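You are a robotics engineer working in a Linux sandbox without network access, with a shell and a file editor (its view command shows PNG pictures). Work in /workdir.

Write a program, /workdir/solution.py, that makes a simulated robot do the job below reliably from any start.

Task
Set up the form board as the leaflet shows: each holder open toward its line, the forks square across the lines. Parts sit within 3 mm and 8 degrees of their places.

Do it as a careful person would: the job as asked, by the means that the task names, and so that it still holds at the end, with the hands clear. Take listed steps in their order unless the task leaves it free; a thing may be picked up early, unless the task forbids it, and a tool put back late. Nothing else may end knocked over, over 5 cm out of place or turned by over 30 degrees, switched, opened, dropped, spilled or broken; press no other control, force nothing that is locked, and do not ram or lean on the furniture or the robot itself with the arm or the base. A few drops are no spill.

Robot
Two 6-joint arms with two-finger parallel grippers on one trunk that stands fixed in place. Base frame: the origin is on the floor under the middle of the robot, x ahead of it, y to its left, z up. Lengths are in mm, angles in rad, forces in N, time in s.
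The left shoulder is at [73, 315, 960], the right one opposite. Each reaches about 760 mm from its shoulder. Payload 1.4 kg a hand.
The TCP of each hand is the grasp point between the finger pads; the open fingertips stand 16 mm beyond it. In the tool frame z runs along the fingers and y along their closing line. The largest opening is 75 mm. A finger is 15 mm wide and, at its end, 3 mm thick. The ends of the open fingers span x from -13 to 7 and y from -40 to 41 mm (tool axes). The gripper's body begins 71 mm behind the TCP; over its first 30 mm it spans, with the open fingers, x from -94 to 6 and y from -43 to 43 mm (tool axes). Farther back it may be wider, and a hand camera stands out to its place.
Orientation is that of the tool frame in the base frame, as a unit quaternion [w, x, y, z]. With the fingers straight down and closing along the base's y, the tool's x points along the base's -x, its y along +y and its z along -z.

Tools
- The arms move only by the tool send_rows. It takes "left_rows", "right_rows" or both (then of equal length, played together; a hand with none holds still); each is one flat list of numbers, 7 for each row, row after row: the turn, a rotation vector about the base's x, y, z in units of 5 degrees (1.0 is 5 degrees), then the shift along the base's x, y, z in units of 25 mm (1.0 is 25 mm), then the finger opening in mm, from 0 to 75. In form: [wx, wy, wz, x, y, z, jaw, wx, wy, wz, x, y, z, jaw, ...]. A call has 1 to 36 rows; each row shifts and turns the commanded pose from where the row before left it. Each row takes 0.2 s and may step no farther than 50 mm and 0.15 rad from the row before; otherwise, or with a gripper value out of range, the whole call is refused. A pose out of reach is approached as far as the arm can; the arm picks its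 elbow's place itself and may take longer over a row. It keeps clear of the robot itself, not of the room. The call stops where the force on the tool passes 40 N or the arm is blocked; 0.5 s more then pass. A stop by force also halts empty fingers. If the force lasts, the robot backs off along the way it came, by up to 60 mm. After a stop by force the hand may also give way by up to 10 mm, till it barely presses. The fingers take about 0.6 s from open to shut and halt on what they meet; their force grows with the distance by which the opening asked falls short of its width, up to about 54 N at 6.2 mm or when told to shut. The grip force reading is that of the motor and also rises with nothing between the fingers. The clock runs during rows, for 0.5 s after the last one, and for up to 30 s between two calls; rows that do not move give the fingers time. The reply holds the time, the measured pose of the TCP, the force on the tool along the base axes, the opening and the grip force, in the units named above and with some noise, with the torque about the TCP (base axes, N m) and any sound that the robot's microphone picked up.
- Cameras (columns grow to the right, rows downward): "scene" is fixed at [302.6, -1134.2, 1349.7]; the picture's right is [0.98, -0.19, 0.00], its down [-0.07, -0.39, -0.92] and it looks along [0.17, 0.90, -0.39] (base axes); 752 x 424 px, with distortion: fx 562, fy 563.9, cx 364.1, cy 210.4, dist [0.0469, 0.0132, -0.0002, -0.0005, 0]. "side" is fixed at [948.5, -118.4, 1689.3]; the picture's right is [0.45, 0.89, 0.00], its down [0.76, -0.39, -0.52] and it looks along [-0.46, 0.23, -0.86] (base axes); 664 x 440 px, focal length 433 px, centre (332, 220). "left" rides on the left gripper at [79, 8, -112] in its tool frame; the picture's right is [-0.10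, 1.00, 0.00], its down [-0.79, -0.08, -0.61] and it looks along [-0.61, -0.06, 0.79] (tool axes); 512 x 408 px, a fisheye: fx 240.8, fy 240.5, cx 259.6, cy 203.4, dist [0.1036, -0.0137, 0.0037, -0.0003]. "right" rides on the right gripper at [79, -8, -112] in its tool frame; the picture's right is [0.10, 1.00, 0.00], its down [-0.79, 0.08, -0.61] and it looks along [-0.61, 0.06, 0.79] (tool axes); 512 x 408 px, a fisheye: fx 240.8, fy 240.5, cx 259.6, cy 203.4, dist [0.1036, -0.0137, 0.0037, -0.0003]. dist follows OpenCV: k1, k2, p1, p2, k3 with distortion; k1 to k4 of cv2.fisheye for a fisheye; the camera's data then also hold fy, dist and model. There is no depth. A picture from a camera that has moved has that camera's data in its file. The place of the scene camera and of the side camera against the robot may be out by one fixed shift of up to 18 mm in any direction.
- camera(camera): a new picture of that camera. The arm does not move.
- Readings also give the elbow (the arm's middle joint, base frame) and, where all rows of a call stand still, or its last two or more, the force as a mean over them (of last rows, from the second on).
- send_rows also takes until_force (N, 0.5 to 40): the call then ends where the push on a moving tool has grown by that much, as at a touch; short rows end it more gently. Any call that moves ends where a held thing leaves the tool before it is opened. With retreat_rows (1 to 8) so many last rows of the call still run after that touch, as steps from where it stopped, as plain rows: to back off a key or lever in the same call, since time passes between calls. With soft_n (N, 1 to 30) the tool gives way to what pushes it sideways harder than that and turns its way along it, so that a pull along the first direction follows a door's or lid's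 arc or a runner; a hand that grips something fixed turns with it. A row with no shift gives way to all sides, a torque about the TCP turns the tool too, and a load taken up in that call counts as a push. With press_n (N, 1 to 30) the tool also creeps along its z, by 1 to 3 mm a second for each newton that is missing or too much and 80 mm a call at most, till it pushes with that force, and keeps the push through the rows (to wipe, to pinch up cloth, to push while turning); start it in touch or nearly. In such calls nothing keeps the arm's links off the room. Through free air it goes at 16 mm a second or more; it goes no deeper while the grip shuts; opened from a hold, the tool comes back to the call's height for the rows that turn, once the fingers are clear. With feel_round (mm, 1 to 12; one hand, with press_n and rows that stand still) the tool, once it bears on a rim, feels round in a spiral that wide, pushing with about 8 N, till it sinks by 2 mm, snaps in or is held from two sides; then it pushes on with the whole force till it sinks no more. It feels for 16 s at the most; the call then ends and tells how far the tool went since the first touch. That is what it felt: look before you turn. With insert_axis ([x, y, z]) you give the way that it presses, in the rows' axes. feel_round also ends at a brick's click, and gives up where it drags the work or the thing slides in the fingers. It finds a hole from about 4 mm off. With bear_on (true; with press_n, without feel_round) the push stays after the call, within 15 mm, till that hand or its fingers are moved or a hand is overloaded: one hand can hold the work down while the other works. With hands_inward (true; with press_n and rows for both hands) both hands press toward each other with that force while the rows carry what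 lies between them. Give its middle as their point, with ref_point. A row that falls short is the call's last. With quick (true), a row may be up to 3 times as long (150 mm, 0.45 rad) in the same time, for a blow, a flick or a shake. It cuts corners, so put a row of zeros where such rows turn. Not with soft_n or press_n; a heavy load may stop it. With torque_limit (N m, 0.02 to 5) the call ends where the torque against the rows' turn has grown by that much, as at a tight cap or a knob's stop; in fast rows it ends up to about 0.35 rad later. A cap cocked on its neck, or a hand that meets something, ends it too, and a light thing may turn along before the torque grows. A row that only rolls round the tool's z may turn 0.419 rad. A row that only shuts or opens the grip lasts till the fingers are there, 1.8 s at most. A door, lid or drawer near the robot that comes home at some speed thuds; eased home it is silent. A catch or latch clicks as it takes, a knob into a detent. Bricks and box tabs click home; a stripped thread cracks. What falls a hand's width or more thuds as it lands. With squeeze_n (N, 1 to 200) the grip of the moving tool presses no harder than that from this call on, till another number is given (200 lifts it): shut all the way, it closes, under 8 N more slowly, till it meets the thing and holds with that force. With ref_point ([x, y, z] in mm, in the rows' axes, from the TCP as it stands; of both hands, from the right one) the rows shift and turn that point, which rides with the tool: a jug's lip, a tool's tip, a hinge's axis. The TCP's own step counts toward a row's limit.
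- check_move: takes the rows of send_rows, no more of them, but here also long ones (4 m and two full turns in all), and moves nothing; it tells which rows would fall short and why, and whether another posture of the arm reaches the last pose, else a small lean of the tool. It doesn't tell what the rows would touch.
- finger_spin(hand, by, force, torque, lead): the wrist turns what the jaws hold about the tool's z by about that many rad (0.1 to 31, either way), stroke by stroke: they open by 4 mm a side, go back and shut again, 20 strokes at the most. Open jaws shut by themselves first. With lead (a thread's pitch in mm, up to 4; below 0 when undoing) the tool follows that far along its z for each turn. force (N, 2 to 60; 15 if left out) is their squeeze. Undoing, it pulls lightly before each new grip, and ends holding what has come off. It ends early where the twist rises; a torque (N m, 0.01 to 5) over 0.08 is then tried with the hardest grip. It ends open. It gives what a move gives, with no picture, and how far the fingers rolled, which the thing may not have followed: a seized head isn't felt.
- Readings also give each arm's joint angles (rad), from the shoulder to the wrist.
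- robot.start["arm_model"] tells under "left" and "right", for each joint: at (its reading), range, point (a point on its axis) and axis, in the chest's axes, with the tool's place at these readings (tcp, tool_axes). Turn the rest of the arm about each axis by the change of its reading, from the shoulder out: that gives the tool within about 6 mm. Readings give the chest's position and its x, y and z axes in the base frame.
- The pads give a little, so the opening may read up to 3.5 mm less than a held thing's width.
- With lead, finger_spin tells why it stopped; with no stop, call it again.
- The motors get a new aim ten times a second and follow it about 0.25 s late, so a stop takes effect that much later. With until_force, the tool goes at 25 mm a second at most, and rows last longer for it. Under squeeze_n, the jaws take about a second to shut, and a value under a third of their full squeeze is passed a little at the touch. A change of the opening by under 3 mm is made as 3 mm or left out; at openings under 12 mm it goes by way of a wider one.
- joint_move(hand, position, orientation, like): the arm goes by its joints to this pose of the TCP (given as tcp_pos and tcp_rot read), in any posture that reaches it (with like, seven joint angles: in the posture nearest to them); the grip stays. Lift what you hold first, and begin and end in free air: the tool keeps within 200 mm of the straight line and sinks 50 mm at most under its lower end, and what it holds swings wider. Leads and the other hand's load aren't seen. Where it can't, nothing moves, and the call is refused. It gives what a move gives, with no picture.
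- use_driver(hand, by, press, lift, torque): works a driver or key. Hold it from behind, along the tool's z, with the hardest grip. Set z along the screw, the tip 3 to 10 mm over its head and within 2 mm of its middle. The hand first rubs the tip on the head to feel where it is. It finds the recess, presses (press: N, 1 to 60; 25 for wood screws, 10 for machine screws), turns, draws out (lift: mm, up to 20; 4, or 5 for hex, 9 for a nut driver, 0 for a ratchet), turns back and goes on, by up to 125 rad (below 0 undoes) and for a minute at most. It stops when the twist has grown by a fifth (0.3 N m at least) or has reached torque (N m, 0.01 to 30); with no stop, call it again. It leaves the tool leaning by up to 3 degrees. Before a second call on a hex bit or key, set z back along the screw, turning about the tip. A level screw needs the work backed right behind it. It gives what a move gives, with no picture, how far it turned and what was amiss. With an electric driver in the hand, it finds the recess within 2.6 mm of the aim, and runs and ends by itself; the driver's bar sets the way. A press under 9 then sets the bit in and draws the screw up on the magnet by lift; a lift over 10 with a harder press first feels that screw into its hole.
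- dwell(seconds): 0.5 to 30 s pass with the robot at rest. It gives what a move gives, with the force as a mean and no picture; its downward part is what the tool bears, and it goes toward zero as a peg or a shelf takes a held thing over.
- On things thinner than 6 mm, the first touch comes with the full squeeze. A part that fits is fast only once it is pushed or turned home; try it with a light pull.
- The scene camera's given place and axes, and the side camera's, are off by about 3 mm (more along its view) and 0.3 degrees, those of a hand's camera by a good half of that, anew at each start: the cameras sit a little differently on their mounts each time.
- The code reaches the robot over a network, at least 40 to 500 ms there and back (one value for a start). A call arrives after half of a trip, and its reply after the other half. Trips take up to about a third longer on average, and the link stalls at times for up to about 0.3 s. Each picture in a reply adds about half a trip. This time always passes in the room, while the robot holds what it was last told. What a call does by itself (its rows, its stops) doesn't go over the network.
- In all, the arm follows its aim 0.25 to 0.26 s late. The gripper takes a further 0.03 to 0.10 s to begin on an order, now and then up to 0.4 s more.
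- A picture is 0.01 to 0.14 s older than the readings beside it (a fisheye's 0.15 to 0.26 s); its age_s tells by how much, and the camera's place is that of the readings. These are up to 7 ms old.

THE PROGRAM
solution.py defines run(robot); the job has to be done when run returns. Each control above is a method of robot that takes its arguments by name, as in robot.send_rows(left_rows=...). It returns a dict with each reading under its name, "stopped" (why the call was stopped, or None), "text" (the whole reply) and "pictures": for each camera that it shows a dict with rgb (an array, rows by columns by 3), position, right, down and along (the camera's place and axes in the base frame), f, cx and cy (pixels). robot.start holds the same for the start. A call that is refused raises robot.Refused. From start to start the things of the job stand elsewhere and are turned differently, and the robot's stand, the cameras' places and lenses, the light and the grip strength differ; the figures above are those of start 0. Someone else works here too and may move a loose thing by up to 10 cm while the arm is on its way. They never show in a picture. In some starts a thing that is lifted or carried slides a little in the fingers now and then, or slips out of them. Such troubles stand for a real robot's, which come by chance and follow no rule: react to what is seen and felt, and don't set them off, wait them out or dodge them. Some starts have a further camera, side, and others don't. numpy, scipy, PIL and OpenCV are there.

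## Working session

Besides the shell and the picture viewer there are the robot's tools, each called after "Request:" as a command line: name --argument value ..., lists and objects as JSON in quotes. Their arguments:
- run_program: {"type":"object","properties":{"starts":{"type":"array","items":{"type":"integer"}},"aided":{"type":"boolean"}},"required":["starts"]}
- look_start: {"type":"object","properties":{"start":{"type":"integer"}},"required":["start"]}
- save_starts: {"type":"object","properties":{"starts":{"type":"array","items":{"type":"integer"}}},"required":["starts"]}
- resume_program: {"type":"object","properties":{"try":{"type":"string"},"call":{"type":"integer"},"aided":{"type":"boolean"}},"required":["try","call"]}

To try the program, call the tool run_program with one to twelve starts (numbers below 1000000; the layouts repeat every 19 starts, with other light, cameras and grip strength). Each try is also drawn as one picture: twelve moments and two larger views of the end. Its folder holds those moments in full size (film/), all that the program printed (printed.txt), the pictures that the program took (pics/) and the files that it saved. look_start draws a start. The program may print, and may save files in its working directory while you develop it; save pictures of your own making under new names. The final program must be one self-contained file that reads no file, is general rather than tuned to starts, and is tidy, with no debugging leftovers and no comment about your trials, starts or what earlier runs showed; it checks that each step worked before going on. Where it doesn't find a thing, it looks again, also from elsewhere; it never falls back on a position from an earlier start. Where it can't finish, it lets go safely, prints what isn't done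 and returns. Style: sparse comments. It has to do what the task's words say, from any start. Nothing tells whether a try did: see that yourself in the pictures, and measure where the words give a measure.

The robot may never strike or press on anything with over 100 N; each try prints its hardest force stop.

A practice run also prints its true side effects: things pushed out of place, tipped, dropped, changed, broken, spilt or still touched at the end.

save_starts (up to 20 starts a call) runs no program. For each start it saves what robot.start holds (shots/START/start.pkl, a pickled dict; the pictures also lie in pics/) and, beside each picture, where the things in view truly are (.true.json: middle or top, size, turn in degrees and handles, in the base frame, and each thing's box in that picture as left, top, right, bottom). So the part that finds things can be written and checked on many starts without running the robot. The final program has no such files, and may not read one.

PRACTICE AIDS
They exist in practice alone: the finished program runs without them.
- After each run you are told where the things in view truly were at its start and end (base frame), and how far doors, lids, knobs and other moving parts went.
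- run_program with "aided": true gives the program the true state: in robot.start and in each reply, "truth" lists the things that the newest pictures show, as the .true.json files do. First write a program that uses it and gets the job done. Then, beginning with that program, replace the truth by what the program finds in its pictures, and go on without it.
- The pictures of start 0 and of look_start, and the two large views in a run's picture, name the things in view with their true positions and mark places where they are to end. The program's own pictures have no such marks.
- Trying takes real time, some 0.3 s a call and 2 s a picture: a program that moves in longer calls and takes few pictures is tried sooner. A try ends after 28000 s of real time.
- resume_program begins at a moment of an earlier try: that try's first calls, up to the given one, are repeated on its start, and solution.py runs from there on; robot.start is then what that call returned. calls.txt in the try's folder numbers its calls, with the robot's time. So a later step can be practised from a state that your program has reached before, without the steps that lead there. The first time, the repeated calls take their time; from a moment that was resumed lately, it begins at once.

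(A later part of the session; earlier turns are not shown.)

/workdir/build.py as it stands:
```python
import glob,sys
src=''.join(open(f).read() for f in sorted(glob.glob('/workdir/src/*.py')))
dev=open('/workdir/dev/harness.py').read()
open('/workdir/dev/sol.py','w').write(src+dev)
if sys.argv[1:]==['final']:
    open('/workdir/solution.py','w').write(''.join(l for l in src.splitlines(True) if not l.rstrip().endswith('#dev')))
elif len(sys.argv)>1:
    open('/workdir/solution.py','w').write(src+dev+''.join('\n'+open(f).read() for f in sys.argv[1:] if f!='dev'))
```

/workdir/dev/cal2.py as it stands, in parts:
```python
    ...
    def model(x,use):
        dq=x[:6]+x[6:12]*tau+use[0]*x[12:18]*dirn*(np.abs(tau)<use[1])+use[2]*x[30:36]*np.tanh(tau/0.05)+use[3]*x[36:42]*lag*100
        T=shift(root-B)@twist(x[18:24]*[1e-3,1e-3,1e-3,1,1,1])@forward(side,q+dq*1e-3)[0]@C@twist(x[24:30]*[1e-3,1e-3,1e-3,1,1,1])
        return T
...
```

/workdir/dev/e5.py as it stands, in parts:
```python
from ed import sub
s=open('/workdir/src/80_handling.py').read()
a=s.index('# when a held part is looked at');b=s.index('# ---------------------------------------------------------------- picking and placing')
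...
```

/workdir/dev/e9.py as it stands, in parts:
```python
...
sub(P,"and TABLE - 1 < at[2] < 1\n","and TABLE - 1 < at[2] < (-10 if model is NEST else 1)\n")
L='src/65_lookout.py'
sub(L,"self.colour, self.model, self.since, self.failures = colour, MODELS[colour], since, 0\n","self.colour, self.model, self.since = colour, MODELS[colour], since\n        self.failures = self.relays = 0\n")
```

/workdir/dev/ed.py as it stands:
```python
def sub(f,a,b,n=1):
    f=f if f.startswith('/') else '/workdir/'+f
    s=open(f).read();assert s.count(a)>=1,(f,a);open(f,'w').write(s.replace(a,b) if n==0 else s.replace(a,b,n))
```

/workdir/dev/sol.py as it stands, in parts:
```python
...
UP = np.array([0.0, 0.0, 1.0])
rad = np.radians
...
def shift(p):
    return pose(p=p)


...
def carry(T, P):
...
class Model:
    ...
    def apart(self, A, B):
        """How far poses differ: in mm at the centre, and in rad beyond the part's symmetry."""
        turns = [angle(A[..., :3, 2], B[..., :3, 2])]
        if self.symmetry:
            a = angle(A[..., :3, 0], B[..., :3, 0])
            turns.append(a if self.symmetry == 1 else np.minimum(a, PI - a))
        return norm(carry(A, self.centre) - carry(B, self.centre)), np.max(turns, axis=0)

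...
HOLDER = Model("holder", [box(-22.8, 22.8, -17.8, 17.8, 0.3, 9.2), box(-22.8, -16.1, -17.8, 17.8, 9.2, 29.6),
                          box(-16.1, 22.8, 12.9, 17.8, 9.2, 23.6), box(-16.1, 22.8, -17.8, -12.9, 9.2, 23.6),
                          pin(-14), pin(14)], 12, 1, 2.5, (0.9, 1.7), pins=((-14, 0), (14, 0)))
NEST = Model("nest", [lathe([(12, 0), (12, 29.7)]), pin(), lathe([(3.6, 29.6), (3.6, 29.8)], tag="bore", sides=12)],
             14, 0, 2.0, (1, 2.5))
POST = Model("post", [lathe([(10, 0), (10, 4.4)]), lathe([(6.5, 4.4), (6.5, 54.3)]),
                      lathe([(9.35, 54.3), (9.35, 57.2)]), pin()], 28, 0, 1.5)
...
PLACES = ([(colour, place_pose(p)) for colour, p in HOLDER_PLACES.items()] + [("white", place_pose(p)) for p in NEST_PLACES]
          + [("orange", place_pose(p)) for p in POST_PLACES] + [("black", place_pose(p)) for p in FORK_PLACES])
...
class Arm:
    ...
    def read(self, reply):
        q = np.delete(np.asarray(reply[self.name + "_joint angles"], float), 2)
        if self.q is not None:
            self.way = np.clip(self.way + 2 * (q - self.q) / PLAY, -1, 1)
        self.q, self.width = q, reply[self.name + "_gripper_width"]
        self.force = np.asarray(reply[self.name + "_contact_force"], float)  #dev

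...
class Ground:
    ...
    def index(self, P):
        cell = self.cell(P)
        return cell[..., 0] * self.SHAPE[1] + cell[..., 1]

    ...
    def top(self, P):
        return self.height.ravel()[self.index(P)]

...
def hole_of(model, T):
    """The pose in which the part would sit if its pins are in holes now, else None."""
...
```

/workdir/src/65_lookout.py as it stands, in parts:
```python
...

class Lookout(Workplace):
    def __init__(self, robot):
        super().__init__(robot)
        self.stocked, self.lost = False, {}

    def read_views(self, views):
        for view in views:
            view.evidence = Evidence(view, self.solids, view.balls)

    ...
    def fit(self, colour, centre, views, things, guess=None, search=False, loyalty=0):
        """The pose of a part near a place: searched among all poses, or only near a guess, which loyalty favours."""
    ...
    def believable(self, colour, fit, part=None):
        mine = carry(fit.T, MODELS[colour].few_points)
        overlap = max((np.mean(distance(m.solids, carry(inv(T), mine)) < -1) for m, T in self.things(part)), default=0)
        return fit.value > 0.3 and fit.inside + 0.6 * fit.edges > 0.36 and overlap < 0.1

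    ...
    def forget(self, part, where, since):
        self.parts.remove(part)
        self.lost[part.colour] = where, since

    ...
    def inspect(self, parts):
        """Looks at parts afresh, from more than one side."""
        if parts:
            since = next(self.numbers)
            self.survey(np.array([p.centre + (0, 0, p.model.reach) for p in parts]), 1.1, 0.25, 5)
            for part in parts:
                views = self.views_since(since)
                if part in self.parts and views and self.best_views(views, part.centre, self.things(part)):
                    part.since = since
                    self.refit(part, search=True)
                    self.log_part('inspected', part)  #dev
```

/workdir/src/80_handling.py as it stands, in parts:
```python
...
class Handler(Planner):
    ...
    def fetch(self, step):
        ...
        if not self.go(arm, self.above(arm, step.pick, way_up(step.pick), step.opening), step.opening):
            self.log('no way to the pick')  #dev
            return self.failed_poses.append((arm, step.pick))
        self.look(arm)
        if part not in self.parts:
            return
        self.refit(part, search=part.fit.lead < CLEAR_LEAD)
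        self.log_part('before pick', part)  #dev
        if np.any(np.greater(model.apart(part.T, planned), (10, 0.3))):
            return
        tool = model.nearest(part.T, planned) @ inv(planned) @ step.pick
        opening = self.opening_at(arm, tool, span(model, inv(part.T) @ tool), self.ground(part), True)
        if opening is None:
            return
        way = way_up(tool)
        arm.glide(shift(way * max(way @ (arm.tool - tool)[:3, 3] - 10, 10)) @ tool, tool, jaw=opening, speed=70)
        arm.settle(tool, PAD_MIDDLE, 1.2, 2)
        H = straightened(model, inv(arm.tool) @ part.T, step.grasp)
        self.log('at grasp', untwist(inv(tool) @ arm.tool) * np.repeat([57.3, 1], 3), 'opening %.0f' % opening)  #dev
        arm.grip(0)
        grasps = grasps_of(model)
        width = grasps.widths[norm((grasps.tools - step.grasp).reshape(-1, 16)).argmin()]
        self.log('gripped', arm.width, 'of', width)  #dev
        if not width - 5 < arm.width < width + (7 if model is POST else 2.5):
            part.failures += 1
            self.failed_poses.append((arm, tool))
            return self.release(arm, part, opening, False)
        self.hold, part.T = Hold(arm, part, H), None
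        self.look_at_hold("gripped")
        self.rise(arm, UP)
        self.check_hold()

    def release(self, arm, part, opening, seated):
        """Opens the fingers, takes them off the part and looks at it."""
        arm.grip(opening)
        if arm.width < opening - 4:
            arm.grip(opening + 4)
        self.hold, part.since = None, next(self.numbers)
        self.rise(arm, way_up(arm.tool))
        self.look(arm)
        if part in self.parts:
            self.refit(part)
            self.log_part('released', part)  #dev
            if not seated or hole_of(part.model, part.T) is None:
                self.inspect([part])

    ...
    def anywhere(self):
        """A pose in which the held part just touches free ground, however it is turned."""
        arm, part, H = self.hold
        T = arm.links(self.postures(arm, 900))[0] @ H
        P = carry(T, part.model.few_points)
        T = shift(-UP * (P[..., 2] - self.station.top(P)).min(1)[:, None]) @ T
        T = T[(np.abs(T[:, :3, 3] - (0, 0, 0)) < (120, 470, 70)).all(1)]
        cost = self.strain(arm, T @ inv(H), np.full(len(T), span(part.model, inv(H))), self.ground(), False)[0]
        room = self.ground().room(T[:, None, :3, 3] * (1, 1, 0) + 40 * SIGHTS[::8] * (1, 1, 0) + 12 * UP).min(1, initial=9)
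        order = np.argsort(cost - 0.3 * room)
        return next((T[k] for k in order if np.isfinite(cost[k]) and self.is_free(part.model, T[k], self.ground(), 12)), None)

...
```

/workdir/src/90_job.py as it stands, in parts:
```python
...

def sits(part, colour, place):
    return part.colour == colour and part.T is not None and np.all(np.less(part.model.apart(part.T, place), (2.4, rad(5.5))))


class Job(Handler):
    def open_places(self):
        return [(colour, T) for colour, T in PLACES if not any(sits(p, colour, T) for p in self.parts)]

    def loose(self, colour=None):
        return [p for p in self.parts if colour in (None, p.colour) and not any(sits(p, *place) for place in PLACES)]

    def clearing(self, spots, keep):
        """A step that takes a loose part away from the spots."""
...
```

```bash
cd /workdir/dev && export OMP_NUM_THREADS=1 OPENBLAS_NUM_THREADS=1 && python3 - <<'E'
from ed import sub
sub('src/90_job.py','''    return part.colour == colour and part.T is not None and np.all(np.less(part.model.apart(part.T, place), (2.4, rad(5.5))))
''','''    if part.colour != colour or part.T is None:
        return False
    lowered = shift(-UP * np.clip(part.T[2, 3], -1.5, 1.5)) @ part.T
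    return np.all(np.less(part.model.apart(lowered, place), (2.3, rad(5.5))))
''')
s=open('/workdir/src/90_job.py').read()
i=s.index('def sits');j=s.index('class Job')
f=s[i:j];s=s[:i]+s[j:];open('/workdir/src/90_job.py','w').write(s)
sub('src/65_lookout.py','class Lookout(Workplace):',f+'class Lookout(Workplace):')
sub('src/80_handling.py','''        if np.any(np.greater(model.apart(part.T, planned), (10, 0.3))):
''','''        if np.any(np.greater(model.apart(part.T, planned), (10, 0.3))) or any(sits(part, *place) for place in PLACES):
''')
sub('src/80_handling.py','''            if not seated or hole_of(part.model, part.T) is None:''','''            if not seated or hole_of(part.model, part.T) is None or part.fit.value < 0.1:''')
sub('src/65_lookout.py','''                    self.log_part('inspected', part)  #dev''','''                    self.log_part('inspected', part)  #dev
                    if part.fit.value < -0.02:
                        self.forget(part, part.centre, since)''')
sub('src/65_lookout.py','''        return fit.value > 0.3 and fit.inside + 0.6 * fit.edges > 0.36 and overlap < 0.1''','''        least = 0.17 if colour == "white" and self.station.top(carry(fit.T, NEST.centre)) > -10 else 0.3
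        return fit.value > least and fit.inside + 0.6 * fit.edges > 1.2 * least and overlap < 0.1''')
sub('src/80_handling.py','''        T = T[(np.abs(T[:, :3, 3] - (0, 0, 0)) < (120, 470, 70)).all(1)]
''','''        T = T[(np.abs(T[:, :3, 3]) < (120, 470, 70)).all(1) & ((self.station.top(T[:, :3, 3]) < -10) | (part.model is not NEST))]
''')
sub('src/80_handling.py','''width + (7 if model is POST else 2.5):''','''width + {POST: 7, HOLDER: 0.4}.get(model, 2.5):''')
E
cd .. && python3 build.py && python3 build.py dev && grep -h "gripped [0-9]" runs/01[0-3]*/log.txt | awk '{printf "%s %.0f\n",$5,$3*2}' | sort | uniq -c | awk '{printf "%s:%s(%s) ",$2,$3/2,$1}'
```

```text
13:11.5(27) 13:15(3) 13:15.5(1) 13:16(3) 13:16.5(3) 13:18(1) 13.6:12.5(4) 13.6:13(89) 23.3:23(1) 24:22(1) 24:22.5(22) 24:23(2) 29.6:0(5) 29.6:26(9) 35.6:35(12) 35.6:35.5(24) 45.6:45(16) 45.6:45.5(3) 45.6:46(1) 
```

Request:
run_program --starts '[39,42,43,44,45,47]' --aided true

```text
start 39: the program ran to its end; ended at 1005 s after 368 calls; force stops 0; side effects: none; picture: runs/014_start39/film.png
truly, at the start (base frame, mm): clip nest middle [386.0, 362.0, 762.0], turned -42.0 degrees; clip nest middle [467.0, 330.0, 762.0], turned -110.0 degrees; guide post middle [233.0, 186.0, 776.0], turned 87.0 degrees; guide post middle [707.0, 108.0, 776.0], turned -157.0 degrees; guide post middle [617.0, 113.0, 776.0], turned -49.0 degrees; guide post middle [614.0, 166.0, 776.0], turned 83.0 degrees; routing fork middle [435.0, 262.0, 783.0], turned -90.0 degrees; routing fork middle [435.0, 208.0, 783.0], turned -90.0 degrees; routing fork middle [485.0, 262.0, 783.0], turned -90.0 degrees; routing fork middle [485.0, 208.0, 783.0], turned -90.0 degrees; routing fork middle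 [535.0, 262.0, 783.0], turned -90.0 degrees; connector holder middle [257.0, -538.0, 762.0], turned -3.0 degrees; connector holder middle [244.0, -375.0, 762.0], turned 107.0 degrees; connector holder middle [583.0, -301.0, 763.0], turned 126.0 degrees; connector holder middle [340.0, -489.0, 758.0], turned 107.0 degrees
truly, at the end (base frame, mm): clip nest middle [410.0, -78.0, 768.0], turned -4.0 degrees; clip nest middle [320.0, -248.0, 768.0], turned -98.0 degrees; guide post middle [439.0, -208.0, 782.0], turned 29.0 degrees; guide post middle [355.0, -161.0, 782.0], turned 176.0 degrees; guide post middle [435.0, -6.0, 782.0], turned 151.0 degrees; guide post middle [383.0, -112.0, 782.0], turned 55.0 degrees; routing fork middle [410.0, -175.0, 783.0], turned -90.0 degrees; routing fork middle [445.0, -255.0, 783.0], turned -46.0 degrees; routing fork middle [320.0, -205.0, 783.0], turned -90.0 degrees; routing fork middle [476.0, -30.0, 783.0], turned -180.0 degrees; routing fork middle [410.0, 40.0, 783.0], turned -90.0 degrees; connector holder middle [410.0, 100.0, 768.0], turned 90.0 degrees; connector holder middle [528.0, -30.0, 768.0], turned 0.0 degrees; connector holder middle [320.0, -302.0, 768.0], turned -90.0 degrees; connector holder middle [490.0, -300.0, 768.0], turned -45.0 degrees
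calls 368 clock 1004.8 cpu 233

start 42: the program ran to its end; ended at 947 s after 354 calls; force stops 0; side effects: none; picture: runs/014_start42/film.png
truly, at the start (base frame, mm): clip nest middle [645.0, 463.0, 762.0], turned -30.0 degrees; clip nest middle [293.0, 172.0, 762.0], turned -163.0 degrees; guide post middle [280.0, 530.0, 776.0], turned -45.0 degrees; guide post middle [273.0, 124.0, 776.0], turned 159.0 degrees; guide post middle [655.0, 232.0, 776.0], turned -88.0 degrees; guide post middle [272.0, 262.0, 776.0], turned -171.0 degrees; routing fork middle [485.0, 412.0, 783.0], turned -90.0 degrees; routing fork middle [485.0, 358.0, 783.0], turned -90.0 degrees; routing fork middle [535.0, 412.0, 783.0], turned -90.0 degrees; routing fork middle [535.0, 358.0, 783.0], turned -90.0 degrees; routing fork middle [585.0, 412.0, 783.0], turned -90.0 degrees; connector holder middle [320.0, -388.0, 762.0], turned -123.0 degrees; connector holder middle [447.0, -333.0, 764.0], turned 79.0 degrees; connector holder middle [691.0, -327.0, 762.0], turned 5.0 degrees; connector holder middle [525.0, -208.0, 758.0], turned 175.0 degrees
truly, at the end (base frame, mm): clip nest middle [370.0, -98.0, 768.0], turned -112.0 degrees; clip nest middle [460.0, 72.0, 768.0], turned 71.0 degrees; guide post middle [485.0, 144.0, 782.0], turned -115.0 degrees; guide post middle [489.0, -58.0, 782.0], turned -22.0 degrees; guide post middle [405.0, -11.0, 782.0], turned -89.0 degrees; guide post middle [433.0, 38.0, 782.0], turned -67.0 degrees; routing fork middle [460.0, 190.0, 783.0], turned -90.0 degrees; routing fork middle [495.0, -105.0, 783.0], turned -45.0 degrees; routing fork middle [460.0, -25.0, 783.0], turned -90.0 degrees; routing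 fork middle [526.0, 120.0, 783.0], turned 1.0 degrees; routing fork middle [370.0, -55.0, 783.0], turned -89.0 degrees; connector holder middle [460.0, 250.0, 768.0], turned 89.0 degrees; connector holder middle [578.0, 120.0, 768.0], turned 0.0 degrees; connector holder middle [370.0, -152.0, 768.0], turned -90.0 degrees; connector holder middle [540.0, -150.0, 768.0], turned -45.0 degrees
calls 354 clock 946.6 cpu 191

start 43: the program ran to its end; ended at 1019 s after 345 calls; force stops 0; side effects: none; picture: runs/014_start43/film.png
truly, at the start (base frame, mm): clip nest middle [446.0, 217.0, 762.0], turned 139.0 degrees; clip nest middle [277.0, 188.0, 762.0], turned 82.0 degrees; guide post middle [449.0, 404.0, 776.0], turned -116.0 degrees; guide post middle [278.0, 130.0, 776.0], turned 178.0 degrees; guide post middle [622.0, 153.0, 776.0], turned -33.0 degrees; guide post middle [523.0, 202.0, 776.0], turned 108.0 degrees; routing fork middle [485.0, 312.0, 783.0], turned -90.0 degrees; routing fork middle [485.0, 258.0, 783.0], turned -90.0 degrees; routing fork middle [535.0, 312.0, 783.0], turned -90.0 degrees; routing fork middle [535.0, 258.0, 783.0], turned -90.0 degrees; routing fork middle [585.0, 312.0, 783.0], turned -90.0 degrees; connector holder middle [577.0, -318.0, 767.0], turned -113.0 degrees; connector holder middle [281.0, -291.0, 762.0], turned -67.0 degrees; connector holder middle [500.0, -484.0, 762.0], turned 106.0 degrees; connector holder middle [398.0, -499.0, 762.0], turned 161.0 degrees
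truly, at the end (base frame, mm): clip nest middle [370.0, -198.0, 768.0], turned -16.0 degrees; clip nest middle [460.0, -28.0, 768.0], turned -94.0 degrees; guide post middle [485.0, 44.0, 782.0], turned -146.0 degrees; guide post middle [489.0, -158.0, 782.0], turned -17.0 degrees; guide post middle [405.0, -111.0, 782.0], turned -69.0 degrees; guide post middle [433.0, -62.0, 782.0], turned 57.0 degrees; routing fork middle [526.0, 20.0, 783.0], turned 0.0 degrees; routing fork middle [460.0, 90.0, 783.0], turned -90.0 degrees; routing fork middle [460.0, -125.0, 783.0], turned -90.0 degrees; routing fork middle [495.0, -205.0, 783.0], turned -45.0 degrees; routing fork middle [370.0, -155.0, 783.0], turned -89.0 degrees; connector holder middle [460.0, 150.0, 768.0], turned 90.0 degrees; connector holder middle [578.0, 20.0, 768.0], turned 0.0 degrees; connector holder middle [370.0, -252.0, 768.0], turned -90.0 degrees; connector holder middle [540.0, -250.0, 768.0], turned -45.0 degrees
calls 345 clock 1018.7 cpu 183

start 44: the program ran to its end; ended at 1014 s after 374 calls; force stops 0; side effects: none; picture: runs/014_start44/film.png
truly, at the start (base frame, mm): clip nest middle [483.0, 359.0, 762.0], turned 35.0 degrees; clip nest middle [315.0, 343.0, 762.0], turned 17.0 degrees; guide post middle [518.0, 155.0, 776.0], turned 127.0 degrees; guide post middle [627.0, 129.0, 776.0], turned 33.0 degrees; guide post middle [655.0, 229.0, 776.0], turned 3.0 degrees; guide post middle [398.0, 173.0, 760.0], turned 8.0 degrees; routing fork middle [485.0, 262.0, 783.0], turned -90.0 degrees; routing fork middle [485.0, 208.0, 783.0], turned -90.0 degrees; routing fork middle [535.0, 262.0, 783.0], turned -90.0 degrees; routing fork middle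 [535.0, 208.0, 783.0], turned -90.0 degrees; routing fork middle [585.0, 262.0, 783.0], turned -90.0 degrees; connector holder middle [635.0, -460.0, 762.0], turned 114.0 degrees; connector holder middle [470.0, -547.0, 762.0], turned -100.0 degrees; connector holder middle [555.0, -564.0, 762.0], turned 18.0 degrees; connector holder middle [567.0, -362.0, 768.0], turned 117.0 degrees
truly, at the end (base frame, mm): clip nest middle [460.0, -78.0, 768.0], turned -106.0 degrees; clip nest middle [370.0, -248.0, 768.0], turned -141.0 degrees; guide post middle [489.0, -208.0, 782.0], turned 167.0 degrees; guide post middle [433.0, -112.0, 782.0], turned 28.0 degrees; guide post middle [405.0, -161.0, 782.0], turned -1.0 degrees; guide post middle [485.0, -6.0, 782.0], turned -54.0 degrees; routing fork middle [460.0, -175.0, 783.0], turned 90.0 degrees; routing fork middle [495.0, -255.0, 783.0], turned 135.0 degrees; routing fork middle [460.0, 40.0, 783.0], turned -90.0 degrees; routing fork middle [526.0, -30.0, 783.0], turned 0.0 degrees; routing fork middle [370.0, -205.0, 783.0], turned -89.0 degrees; connector holder middle [460.0, 100.0, 768.0], turned 90.0 degrees; connector holder middle [578.0, -30.0, 768.0], turned 0.0 degrees; connector holder middle [370.0, -302.0, 768.0], turned -90.0 degrees; connector holder middle [540.0, -300.0, 768.0], turned -45.0 degrees
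calls 374 clock 1013.9 cpu 243

start 45: the program ran to its end; ended at 1152 s after 406 calls; force stops 0; side effects: none; picture: runs/014_start45/film.png
truly, at the start (base frame, mm): clip nest middle [278.0, 274.0, 762.0], turned 99.0 degrees; clip nest middle [412.0, 159.0, 762.0], turned -125.0 degrees; guide post middle [549.0, 362.0, 777.0], turned -169.0 degrees; guide post middle [532.0, 305.0, 776.0], turned 106.0 degrees; guide post middle [296.0, 124.0, 776.0], turned -132.0 degrees; guide post middle [628.0, 119.0, 776.0], turned 146.0 degrees; routing fork middle [485.0, 262.0, 783.0], turned -90.0 degrees; routing fork middle [485.0, 208.0, 783.0], turned -90.0 degrees; routing fork middle [535.0, 262.0, 783.0], turned -90.0 degrees; routing fork middle [535.0, 208.0, 783.0], turned -90.0 degrees; routing fork middle [585.0, 262.0, 783.0], turned -90.0 degrees; connector holder middle [260.0, -359.0, 758.0], turned 127.0 degrees; connector holder middle [546.0, -527.0, 762.0], turned -60.0 degrees; connector holder middle [277.0, -234.0, 758.0], turned -30.0 degrees; connector holder middle [653.0, -316.0, 758.0], turned 105.0 degrees
truly, at the end (base frame, mm): clip nest middle [460.0, -78.0, 768.0], turned -10.0 degrees; clip nest middle [370.0, -248.0, 768.0], turned -119.0 degrees; guide post middle [485.0, -6.0, 782.0], turned -71.0 degrees; guide post middle [433.0, -112.0, 782.0], turned -162.0 degrees; guide post middle [489.0, -208.0, 782.0], turned 164.0 degrees; guide post middle [405.0, -161.0, 782.0], turned 110.0 degrees; routing fork middle [460.0, 40.0, 783.0], turned -90.0 degrees; routing fork middle [495.0, -255.0, 783.0], turned -45.0 degrees; routing fork middle [460.0, -174.0, 783.0], turned -90.0 degrees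; routing fork middle [526.0, -30.0, 783.0], turned -180.0 degrees; routing fork middle [370.0, -205.0, 783.0], turned -90.0 degrees; connector holder middle [460.0, 101.0, 768.0], turned 90.0 degrees; connector holder middle [578.0, -30.0, 768.0], turned 0.0 degrees; connector holder middle [370.0, -302.0, 768.0], turned -90.0 degrees; connector holder middle [540.0, -300.0, 768.0], turned -45.0 degrees
calls 406 clock 1151.4 cpu 230

start 47: the program ran to its end; ended at 994 s after 370 calls; force stops 0; side effects: none; picture: runs/014_start47/film.png
truly, at the start (base frame, mm): clip nest middle [570.0, 224.0, 762.0], turned 67.0 degrees; clip nest middle [246.0, 124.0, 762.0], turned -111.0 degrees; guide post middle [274.0, 327.0, 776.0], turned -34.0 degrees; guide post middle [336.0, 346.0, 776.0], turned -152.0 degrees; guide post middle [467.0, 369.0, 776.0], turned -86.0 degrees; guide post middle [578.0, -58.0, 776.0], turned -129.0 degrees; routing fork middle [435.0, 262.0, 783.0], turned -90.0 degrees; routing fork middle [435.0, 208.0, 783.0], turned -90.0 degrees; routing fork middle [485.0, 262.0, 783.0], turned -90.0 degrees; routing fork middle [485.0, 208.0, 783.0], turned -90.0 degrees; routing fork middle [535.0, 262.0, 783.0], turned -90.0 degrees; connector holder middle [609.0, -310.0, 758.0], turned -109.0 degrees; connector holder middle [701.0, -376.0, 762.0], turned -82.0 degrees; connector holder middle [251.0, -497.0, 762.0], turned 158.0 degrees; connector holder middle [361.0, -359.0, 758.0], turned -1.0 degrees
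truly, at the end (base frame, mm): clip nest middle [320.0, -248.0, 768.0], turned -64.0 degrees; clip nest middle [410.0, -78.0, 768.0], turned 175.0 degrees; guide post middle [435.0, -6.0, 782.0], turned -80.0 degrees; guide post middle [383.0, -112.0, 782.0], turned -83.0 degrees; guide post middle [355.0, -161.0, 782.0], turned -19.0 degrees; guide post middle [439.0, -208.0, 782.0], turned 136.0 degrees; routing fork middle [410.0, 40.0, 783.0], turned -90.0 degrees; routing fork middle [410.0, -175.0, 783.0], turned -89.0 degrees; routing fork middle [445.0, -255.0, 783.0], turned -45.0 degrees; routing fork middle [320.0, -205.0, 783.0], turned -90.0 degrees; routing fork middle [476.0, -30.0, 783.0], turned -180.0 degrees; connector holder middle [410.0, 100.0, 768.0], turned 90.0 degrees; connector holder middle [528.0, -29.0, 768.0], turned 0.0 degrees; connector holder middle [320.0, -302.0, 768.0], turned -90.0 degrees; connector holder middle [490.0, -300.0, 768.0], turned -45.0 degrees
calls 370 clock 994.0 cpu 208
```

View /workdir/runs/014_start45/film.png

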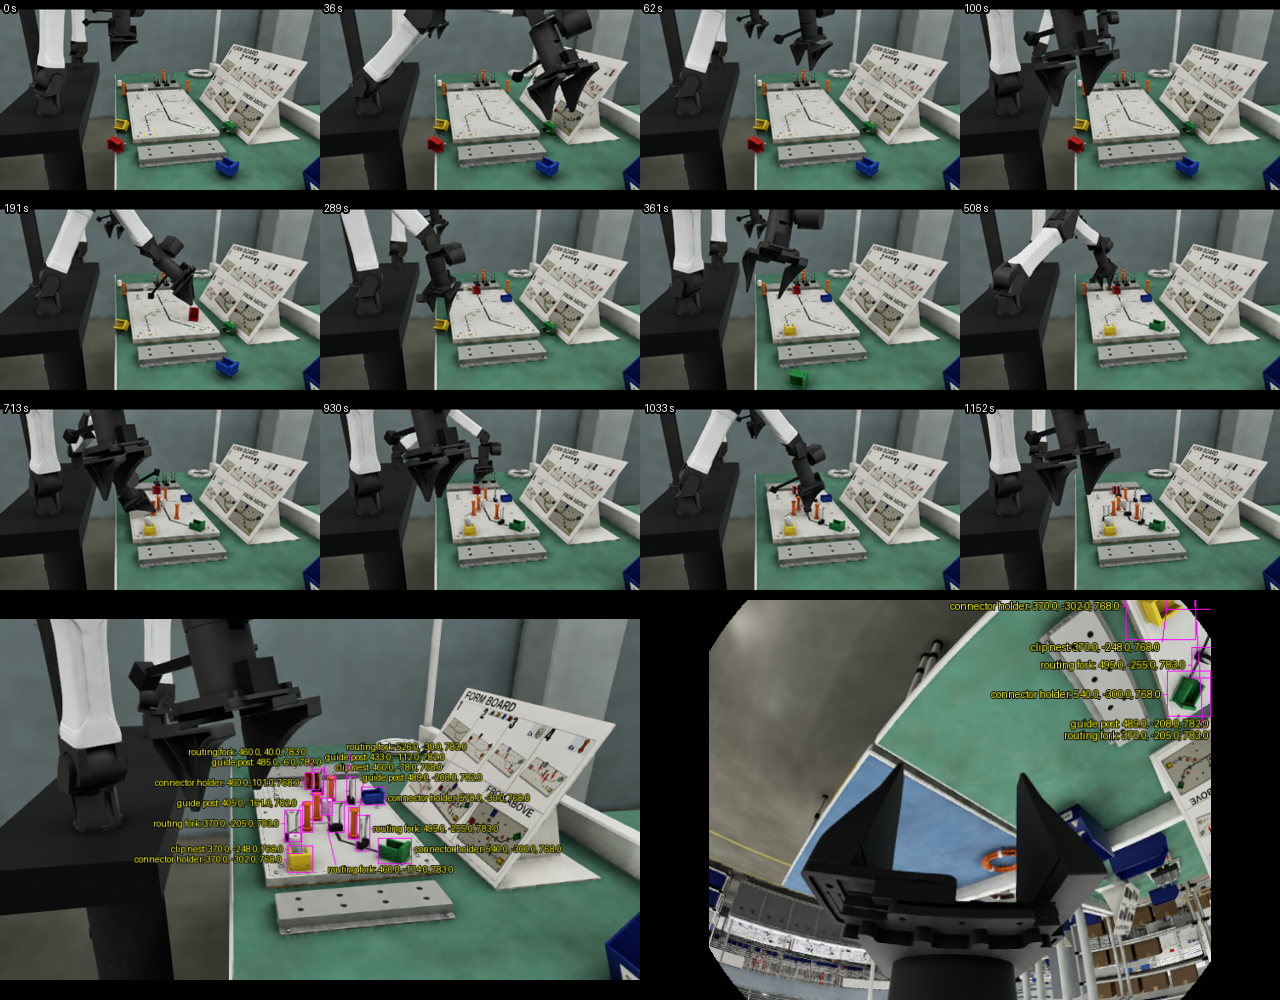

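```bash
cd /workdir; ls runs/014_start45; for d in runs/014*; do echo "== $d"; grep -E "TROUBLE|no way|no room|replanned|NO STEP|review|SLID|missed|pushed|CLEAR|inspected|^\[[0-9]*\] stock" $d/log.txt | cut -c1-200; done | head -150
```

```text
calls.pkl
calls.txt
crops
film
film.png
log.txt
pics
printed.txt
solution.py
views.pkl
== runs/014_start39
[34] stock 15 {} open 15 leaflet [234. -33.] views 17
[51] review black [ 25.03 362.29   9.23] [0.1  0.03 0.61 0.8 ] [0.34 0.45 0.09 0.1 ] [0.62 0.24]
[85] inspected yellow [  68.5 -418.7    3.2] tilt 90 yaw -118.4 [1.15 0.63 0.8  0.25] err [-0.  -0.6  0.1] tilt 90/90 dyaw -8.4 
[121] review black [125.14 362.1    8.94] [0.31 0.12 0.93 0.87] [0.56 0.35 0.3  0.05] [1.19 0.02]
[124] review black [125.14 362.1    8.94] [0.26 0.04 0.91 0.87] [0.62 0.48 0.19 0.04] [5.22 1.77]
[124] review white [ 57.63 430.69   8.45] [0.13 0.57 1.   1.17] [0.66 0.21 0.62 0.25] [1.33 0.  ]
[134] review white [ 0. 22. 14.] [-0.09  0.04  1.    1.29] [ 0.01  0.05 -0.06  0.08] [13.56  2.34]
[139] inspected white [ 0.  21.9 13.7] tilt 0 yaw -5.9 [0.15 0.   0.24 0.08] err [ 0.  -0.1 -0.4] tilt 0/0 dyaw 0.0 SITS
[142] review black [ 75.01 308.11   9.32] [0.04 0.01 0.66 0.78] [0.26 0.07 0.1  0.13] [0.52 0.05]
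[154] review white [ -90. -148.   14.] [-0.25  0.    0.94  0.89] [-0.04 -0.01 -0.05  0.12] [32.57  2.77]
[159] inspected white [ -90.  -148.2   13.1] tilt 0 yaw -179.5 [0.24 0.05 0.31 0.13] err [ 0.  -0.2 -1. ] tilt 0/0 dyaw 0.0 SITS
[161] review black [ 25.08 308.21   9.08] [0.28 0.19 0.89 0.9 ] [0.55 0.27 0.25 0.16] [8.46 0.03]
[184] review white [ 0.05 21.88 13.72] [-0.05 -0.05  1.    0.15] [-0.05 -0.01 -0.1   0.07] [0.77 0.  ]
[189] review white [ 0.05 21.88 13.72] [-0.04 -0.08  1.    0.15] [-0.08 -0.04 -0.09  0.03] [1.54 0.  ]
[191] review black [ 25.08 308.21   9.08] [0.15 0.09 0.63 0.9 ] [0.46 0.35 0.22 0.25] [0.18 0.02]
[198] review white [ 0.05 21.88 13.72] [ 0.01 -0.02  1.    0.15] [ 0.04  0.04 -0.01  0.02] [0.89 0.  ]
[198] review white [ -89.97 -148.25   13.13] [-0.12 -0.07  0.94  0.24] [ 0.01 -0.05  0.32  0.01] [28.73  1.32]
[203] review white [ 0.05 21.88 13.72] [ 0.02 -0.03  1.    0.15] [ 0.02  0.04 -0.06  0.01] [0.87 0.  ]
[203] review white [ -89.97 -148.25   13.13] [-0.09 -0.06  0.9   0.24] [ 0.01 -0.    0.22  0.  ] [25.43  1.19]
[211] no way to the place [0.5]
[211] replanned [-55. -61.   0.] 0.5047016106452054
[211] no way to the place [0.5]
[211] replanned [-55. -61.   0.] 0.5047016106452054
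[211] no way to the place [0.5]
[211] replanned [-55. -61.   0.] 0.5222016106452053
[211] no way to the place [0.52]
[211] replanned [-55. -61.   0.] 0.924291847409472
[211] no way to the place [0.92]
[211] replanned [-92.66 224.71  10.1 ] None
[213] review white [ 0.05 21.88 13.72] [-0.3   0.11  0.89  0.15] [0.02 0.   0.39 0.01] [38.35  0.9 ]
[218] review orange [-98.56 202.25  25.75] [-0.02  0.01  1.    0.77] [1.15 0.87 0.39 0.23] [18.42  0.65]
[222] inspected orange [-93.4 207.    9.3] tilt 92 yaw -14.2 [1.05 0.82 0.33 0.12] err [ 0.9  0.2 -0.5] tilt 92/91 dyaw 0.0 
[230] review black [125.14 362.1    8.94] [0.11 0.36 0.96 0.87] [0.7  0.3  0.41 0.25] [0.62 0.04]
[235] review black [125.14 362.1    8.94] [0.14 0.3  0.96 0.87] [0.69 0.28 0.41 0.25] [0.65 0.04]
[239] inspected orange [-100.4  335.4   10. ] tilt 91 yaw 155.1 [1.18 0.9  0.42 0.18] err [-0.  -0.4  0.1] tilt 91/91 dyaw 0.0 
[241] review black [ 75.03 362.21   9.29] [0.1  0.07 0.64 0.96] [0.27 0.22 0.23 0.11] [0.06 0.  ]
[246] review black [ 25.03 362.29   9.23] [0.22 0.24 0.92 0.8 ] [0.59 0.33 0.35 0.25] [0.23 0.02]
[249] review white [ -89.97 -148.25   13.13] [-0.29 -0.25  0.78  0.24] [ 0.03 -0.01  0.12  0.03] [35.5   1.72]
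[255] review yellow [ -89.71 -202.24   12.47] [-0.16  0.22  0.9   1.21] [ 0.07 -0.13  0.35  0.09] [1.86 0.01]
[263] review orange [-26.6  -12.31  28.21] [-0.14 -0.02  0.91  0.57] [ 0.03  0.04 -0.02  0.09] [5.56 1.05]
[270] review orange [-26.6  -12.31  28.21] [0.07 0.01 0.93 0.57] [0.23 0.12 0.06 0.17] [0.39 0.  ]
[285] review black [-75.  35.   8.] [0.08 0.39 1.   0.91] [0.55 0.22 0.51 0.25] [0.46 0.01]
[295] review white [-0.03 21.65 14.  ] [-0.06  0.01  0.86  0.22] [0.04 0.01 0.04 0.06] [13.14  1.72]
[300] review white [-0.03 21.65 14.  ] [-0.05  0.03  0.91  0.22] [ 0.09 -0.01  0.48  0.02] [25.37  1.08]
[310] review white [-0.03 21.65 14.  ] [-0.25  0.1   0.92  0.22] [-0.05 -0.06 -0.05  0.02] [19.    0.92]
[315] review black [  0. 140.   8.] [0.09 0.27 1.   0.86] [0.49 0.24 0.38 0.25] [0.6  0.01]
[315] review white [-0.03 21.65 14.  ] [-0.17 -0.06  0.98  0.22] [-0.07 -0.01 -0.09  0.06] [14.42  2.27]
[323] review white [-0.03 21.65 14.  ] [-0.3  -0.    0.73  0.22] [ 0.01 -0.08  0.24  0.04] [22.23  1.72]
[330] review black [  0. -75.   8.] [-0.16  0.22  0.77  0.79] [ 0.19 -0.05  0.46  0.25] [1.5  0.03]
[339] review black [  34.93 -154.77    8.88] [0.26 0.06 0.9  0.66] [0.59 0.49 0.18 0.12] [0.23 0.06]
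[344] review black [-75.  35.   8.] [0.03 0.38 1.   0.72] [0.5  0.18 0.49 0.25] [0.8 0. ]
[344] review black [  34.93 -154.77    8.88] [0.27 0.02 0.96 0.66] [0.51 0.27 0.12 0.04] [5.88 0.54]
[344] review black [  0.05 -75.37   8.9 ] [-0.13  0.08  0.84  0.13] [ 0.13 -0.1   0.11  0.07] [0.69 0.03]
[344] review white [ -90.01 -148.02   13.4 ] [-0.15 -0.09  0.98  0.23] [ 0.   -0.01  0.04  0.04] [43.25  0.76]
[347] review white [ -90.01 -148.02   13.4 ] [0.02 0.08 0.61 0.23] [0.13 0.03 0.24 0.  ] [0.97 0.  ]
[360] review white [ -90.01 -148.02   13.4 ] [-0.01  0.1   1.    0.23] [0.12 0.01 0.17 0.07] [1.55 0.  ]
[362] review black [ -90.01 -104.72    8.25] [0.14 0.28 1.   0.68] [0.51 0.23 0.36 0.25] [0.38 0.01]
[364] review white [ -90.01 -148.02   13.4 ] [-0.01  0.03  0.95  0.23] [0.19 0.07 0.18 0.12] [6.46 2.57]
[364] review white [ 0.49 21.23 27.04] [-0.08 -0.12  1.    0.22] [ 0.26 -0.    0.42  0.1 ] [13.44  0.36]
[367] inspected red [  0.3 199.8  12.5] tilt 0 yaw -90.4 [0.93 0.56 0.61 0.25] err [ 0.3 -0.2  0.3] tilt 0/0 dyaw -0.4 SITS
[367] inspected blue [118.3  70.1  12. ] tilt 0 yaw -180.0 [0.84 0.51 0.67 0.25] err [ 0.3  0.1 -0.2] tilt 0/0 dyaw 0.0 SITS
[367] inspected yellow [ -90.2 -202.4   12.1] tilt 0 yaw 90.3 [1.19 0.69 0.82 0.25] err [-0.2 -0.4 -0.1] tilt 0/0 dyaw 0.3 SITS
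[367] inspected green [  80.1 -200.2   11.7] tilt 0 yaw 134.7 [ 0.24 -0.01  0.38  0.04] err [ 0.1 -0.2 -0.5] tilt 0/0 dyaw -0.3 SITS
[367] inspected orange [  29.1 -107.9   27.5] tilt 0 yaw 17.5 [0.77 0.58 0.33 0.25] err [ 0.1  0.1 -0.9] tilt 0/0 dyaw 0.0 SITS
[367] inspected orange [-26.5 -12.2  27.3] tilt 0 yaw -3.6 [0.76 0.59 0.29 0.25] err [ 0.5 -0.2 -1.1] tilt 0/0 dyaw 0.0 SITS
[367] inspected orange [25.2 93.8 27.6] tilt 0 yaw -6.4 [0.8  0.64 0.34 0.25] err [ 0.2 -0.2 -0.8] tilt 0/0 dyaw 0.0 SITS
[367] inspected orange [-54.7 -61.2  27.6] tilt 0 yaw 19.2 [0.82 0.62 0.32 0.22] err [ 0.3 -0.2 -0.8] tilt 0/0 dyaw 0.0 SITS
[367] inspected black [ -90.4 -105.1    9.4] tilt 0 yaw 180.0 [0.62 0.41 0.33 0.25] err [-0.4 -0.1  1.3] tilt 0/0 dyaw -0.0 SITS
[367] inspected black [  35.1 -155.2    9.5] tilt 0 yaw -134.1 [0.54 0.39 0.24 0.25] err [ 0.1 -0.2  1.5] tilt 0/0 dyaw 1.9 SITS
[367] inspected black [  0.3 140.    9.2] tilt 0 yaw 1.2 [0.49 0.34 0.26 0.25] err [0.4 0.  1.1] tilt 0/0 dyaw 1.2 SITS
[367] inspected black [66.7 69.9  8.8] tilt 0 yaw -89.6 [0.4  0.29 0.17 0.19] err [ 0.7 -0.1  0.8] tilt 0/0 dyaw 0.4 SITS
[367] inspected black [  0.2 -75.3   8.9] tilt 0 yaw -0.8 [0.34 0.23 0.24 0.25] err [ 0.2 -0.4  0.8] tilt 0/0 dyaw -0.8 SITS
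[367] inspected white [ -89.9 -148.5   14.1] tilt 0 yaw -78.2 [0.15 0.01 0.22 0.03] err [ 0.1 -0.5 -0. ] tilt 0/0 dyaw 0.0 SITS
[367] stock 16 {'black': -1} open 0 leaflet [234. -33.] views 45
== runs/014_start42
[38] stock 15 {} open 15 leaflet [ 186. -114.] views 19
[41] review red [-140.79 -438.37    6.62] [-0.88 -0.38  1.    1.32] [-0.55 -0.56 -0.24  0.15] [25.93  1.78]
[65] inspected red [-117.6   75.1   20.8] tilt 43 yaw -88.9 [0.93 0.52 0.55 0.2 ] err [-0.4  0.1 -0.3] tilt 43/42 dyaw 0.1 
[80] review black [124.82 362.05   7.53] [-0.08 -0.03  0.62  0.56] [ 0.12  0.1  -0.17  0.05] [3.07 0.41]
[154] review black [  57.56 -291.34   14.09] [-0.89 -0.11  0.61  1.08] [0. 0. 0. 0.] [29.8   2.48]
[174] review white [ 0. 22. 14.] [0.04 0.02 1.   1.04] [0.1  0.06 0.04 0.02] [0.79 0.  ]
[187] review white [ -90. -148.   14.] [-0.04 -0.09  0.87  1.34] [0.08 0.04 0.13 0.12] [16.77  0.72]
[192] review green [  80.19 -200.03   12.1 ] [0.02 0.61 0.97 1.1 ] [0.55 0.02 0.58 0.25] [0.24 0.  ]
[192] inspected white [ -89.9 -148.4   13.8] tilt 0 yaw -147.9 [0.12 0.05 0.11 0.1 ] err [ 0.1 -0.4 -0.3] tilt 0/0 dyaw 0.0 SITS
[250] review green [  80.19 -200.03   12.1 ] [-0.17  0.33  0.89  1.1 ] [ 0.13 -0.17  0.33  0.09] [0.69 0.  ]
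[279] review white [ -89.87 -148.36   13.83] [-0.05  0.01  0.92  0.12] [ 0.03 -0.04  0.12  0.16] [0.64 0.  ]
[284] review black [-75.  35.   8.] [0.16 0.41 1.   0.95] [0.69 0.34 0.49 0.25] [0.29 0.  ]
[284] review white [ -89.87 -148.36   13.83] [-0.05  0.02  0.97  0.12] [ 0.02 -0.05  0.12  0.16] [0.56 0.  ]
[284] review white [ 0.36 21.72 13.24] [-0.01  0.08  0.81  0.11] [0.14 0.   3.61 0.04] [21.82  1.14]
[287] review white [ -89.87 -148.36   13.83] [-0.06  0.07  0.94  0.12] [ 0.05 -0.03  0.11  0.11] [0.43 0.  ]
[293] review white [ 0.36 21.72 13.24] [-0.04  0.    0.82  0.11] [ 0.17 -0.08  0.85  0.07] [24.55  2.77]
[298] review white [ 0.36 21.72 13.24] [-0.05  0.06  0.87  0.11] [ 0.15 -0.06  0.7   0.  ] [23.95  1.52]
[301] review black [ 74.94 362.17   8.33] [-0.02  0.27  0.8   0.69] [0.52 0.06 0.24 0.25] [2.1  0.02]
[314] review black [  0. 140.   8.] [0.16 0.28 1.   0.95] [0.62 0.4  0.32 0.21] [1.24 0.  ]
[322] review white [ 0.36 21.72 13.24] [-0.03  0.07  0.61  0.11] [ 0.06 -0.06  0.15  0.07] [0.9 0. ]
[339] review white [ 0.36 21.72 13.24] [-0.05  0.03  0.77  0.11] [ 0.1  -0.02  0.29  0.02] [12.61  1.15]
[344] review white [ 0.36 21.72 13.24] [-0.06  0.1   0.82  0.11] [ 0.12 -0.02  0.27  0.06] [9.53 1.67]
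[346] review black [66.63 70.05  8.72] [0.15 0.15 0.97 0.57] [0.55 0.37 0.18 0.25] [5.17 0.45]
[353] review white [ -89.87 -148.36   13.83] [0.   0.02 0.99 0.12] [0.12 0.01 0.13 0.1 ] [0.6 0. ]
[353] inspected blue [118.1  69.7  11.3] tilt 0 yaw 179.8 [0.76 0.4  0.58 0.15] err [ 0.1 -0.3 -0.9] tilt 0/0 dyaw -0.2 SITS
[353] inspected yellow [ -90.1 -201.9   12.2] tilt 0 yaw 89.6 [1.16 0.68 0.79 0.25] err [-0.1  0.1  0. ] tilt 0/0 dyaw -0.4 SITS
[353] inspected orange [-26.8 -12.   27.6] tilt 0 yaw 30.0 [0.75 0.58 0.31 0.2 ] err [ 0.2 -0.  -0.8] tilt 0/0 dyaw 0.0 SITS
[353] inspected orange [25.1 93.9 27.3] tilt 0 yaw -6.9 [0.7  0.58 0.32 0.18] err [ 0.1 -0.1 -1.1] tilt 0/0 dyaw 0.0 SITS
[353] inspected orange [  29.  -108.1   27.6] tilt 0 yaw -21.1 [0.64 0.48 0.32 0.16] err [ 0.  -0.1 -0.8] tilt 0/0 dyaw 0.0 SITS
[353] inspected orange [-54.5 -60.9  27.5] tilt 0 yaw 91.8 [0.76 0.57 0.31 0.25] err [ 0.5  0.1 -0.9] tilt 0/0 dyaw 0.0 SITS
[353] inspected black [  35.1 -154.6    8.8] tilt 0 yaw 45.0 [0.33 0.18 0.23 0.25] err [0.1 0.4 0.7] tilt 0/0 dyaw 0.0 SITS
[353] inspected black [  0.1 140.4   8.7] tilt 0 yaw -179.1 [0.4  0.21 0.25 0.25] err [0.1 0.4 0.7] tilt 0/0 dyaw 0.9 SITS
[353] inspected black [  0.4 -75.1   8.6] tilt 0 yaw 179.1 [0.54 0.38 0.24 0.25] err [ 0.4 -0.1  0.6] tilt 0/0 dyaw -0.9 SITS
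[353] inspected black [66.5 70.   9. ] tilt 0 yaw 91.0 [0.18 0.07 0.16 0.15] err [ 0.5 -0.   1. ] tilt 0/0 dyaw 0.0 SITS
[353] inspected black [ -89.6 -105.1    8.5] tilt 0 yaw 0.1 [0.57 0.41 0.27 0.25] err [ 0.4 -0.1  0.5] tilt 0/0 dyaw -0.9 SITS
[353] inspected white [ -90.  -148.1   14.1] tilt 0 yaw -48.8 [ 0.02 -0.02  0.05  0.06] err [-0.  -0.1  0. ] tilt 0/0 dyaw 0.0 SITS
[353] inspected white [ 0.  21.7 13.9] tilt 0 yaw 0.0 [0.09 0.   0.15 0.03] err [-0.  -0.3 -0.2] tilt 0/0 dyaw 0.0 SITS
[353] inspected red [ -0.2 200.4  11.4] tilt 0 yaw -90.9 [1.1  0.64 0.73 0.18] err [-0.2  0.4 -0.8] tilt 0/0 dyaw 0.1 SITS
[353] inspected green [  80.2 -199.7   11.2] tilt 0 yaw 133.6 [0.51 0.27 0.46 0.08] err [ 0.2  0.3 -1. ] tilt 0/0 dyaw -1.4 SITS
[353] stock 15 {} open 0 leaflet [ 186. -114.] views 45
== runs/014_start43
[38] stock 15 {} open 15 leaflet [224.   4.] views 19
[49] review white [-183.38  237.93    8.28] [-0.01  0.67  0.94  0.97] [0.57 0.01 0.92 0.25] [0.47 0.  ]
[55] review white [-183.38  237.93    8.28] [0.   0.76 0.97 0.97] [0.62 0.   0.97 0.25] [0.78 0.  ]
[55] review white [-13.85 267.07   7.93] [-0.06  0.45  0.79  0.65] [ 0.29 -0.06  0.65  0.09] [0.32 0.  ]
[132] review white [ 0. 22. 14.] [0.03 0.07 1.   0.93] [0.15 0.06 0.09 0.05] [1.49 0.  ]
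[142] review green [  80.25 -200.11   11.54] [0.16 0.33 0.88 1.1 ] [0.45 0.18 0.39 0.15] [0.34 0.  ]
[148] review green [  80.25 -200.11   11.54] [0.18 0.37 0.84 1.1 ] [0.49 0.2  0.45 0.25] [0.43 0.  ]
[148] review white [ -90. -148.   14.] [-0.04 -0.09  0.91  0.59] [-0.01  0.02 -0.08  0.05] [1.54 1.64]
[155] inspected white [ -89.9 -147.9   13.6] tilt 0 yaw 8.1 [0.11 0.   0.19 0.08] err [ 0.1  0.1 -0.5] tilt 0/0 dyaw 0.0 SITS
[187] hold missed w 11.5 stay [-0.1 -0.3 -0.4] alt [-0.1 -0.7  0.1] gain -0.00 of 0.47  err [-0.3  0.3 -1.1] tilt 2/2 dyaw 0.0
[195] review white [ 0.36 21.94 12.54] [0.02 0.07 1.   0.15] [0.13 0.04 0.14 0.1 ] [1.16 0.  ]
[220] review white [ 0.36 21.94 12.54] [-0.02  0.09  0.97  0.15] [0.13 0.01 0.21 0.06] [0.74 0.  ]
[227] review white [ 0.36 21.94 12.54] [-0.01  0.07  1.    0.15] [0.11 0.01 0.15 0.08] [0.54 0.  ]
[229] review black [ 75.45 362.59   8.61] [-0.03  0.16  0.63  0.67] [0.29 0.2  0.42 0.25] [6.28 0.35]
[229] review black [125.36 362.75   9.09] [-0.26  0.19  0.61  0.72] [ 0.08 -0.17  0.52  0.17] [1.34 0.03]
[265] review white [ -89.93 -147.88   13.6 ] [-0.04 -0.13  0.89  0.11] [-0.05 -0.05 -0.    0.12] [1.05 0.  ]
[272] review black [-75.  35.   8.] [0.09 0.45 1.   0.87] [0.6  0.22 0.57 0.25] [0.28 0.02]
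[272] review white [ -89.93 -147.88   13.6 ] [-0.04  0.1   0.94  0.11] [ 0.09 -0.03  0.21  0.14] [0.55 0.  ]
[275] review white [ -89.93 -147.88   13.6 ] [-0.03  0.12  0.94  0.11] [ 0.09 -0.02  0.18  0.12] [0.43 0.  ]
[281] review white [ 0.36 21.94 12.54] [-0.04  0.03  0.81  0.15] [ 0.02 -0.02  0.06  0.01] [19.76  1.96]
[286] review white [ 0.36 21.94 12.54] [-0.05  0.07  0.86  0.15] [ 0.03 -0.06  0.12  0.11] [1.47 0.  ]
[295] review black [125.   362.23   9.48] [0.19 0.28 0.93 0.93] [0.6  0.39 0.25 0.25] [0.5  0.02]
[300] review black [  0. 140.   8.] [0.12 0.3  1.   0.82] [0.68 0.38 0.38 0.25] [1.78 0.  ]
[300] review white [ 0.36 21.94 12.54] [0.   0.03 0.98 0.15] [0.06 0.01 0.07 0.05] [2.25 0.  ]
[309] review black [66.31 70.12  8.36] [0.19 0.04 0.8  0.72] [0.47 0.42 0.09 0.03] [8.16 0.99]
[309] review white [ 0.36 21.94 12.54] [-0.04 -0.02  0.72  0.15] [ 0.02 -0.03  0.13  0.01] [16.45  1.05]
[316] review green [  80.25 -200.11   11.54] [-0.13  0.26  0.73  1.1 ] [ 0.1  -0.15  0.33  0.12] [0.42 0.01]
[316] review white [ 0.36 21.94 12.54] [-0.03  0.04  0.79  0.15] [ 0.09 -0.11  0.27  0.02] [23.7   0.67]
[326] review white [ 0.36 21.94 12.54] [-0.04 -0.14  0.78  0.15] [ 0.1  -0.02 -0.34  0.01] [26.78  1.56]
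[333] review white [ 0.36 21.94 12.54] [-0.05 -0.01  0.8   0.15] [ 0.14 -0.11  0.29  0.01] [25.22  1.19]
[335] review white [ 0.36 21.94 12.54] [0.01 0.09 0.98 0.15] [0.13 0.   0.15 0.01] [2.03 0.  ]
[339] review black [  0.13 139.78   9.73] [0.06 0.28 0.95 0.54] [0.53 0.23 0.35 0.25] [0.64 0.02]
[342] review white [ -89.93 -147.88   13.6 ] [-0.    0.09  1.    0.11] [0.16 0.   0.24 0.03] [11.79  0.5 ]
```

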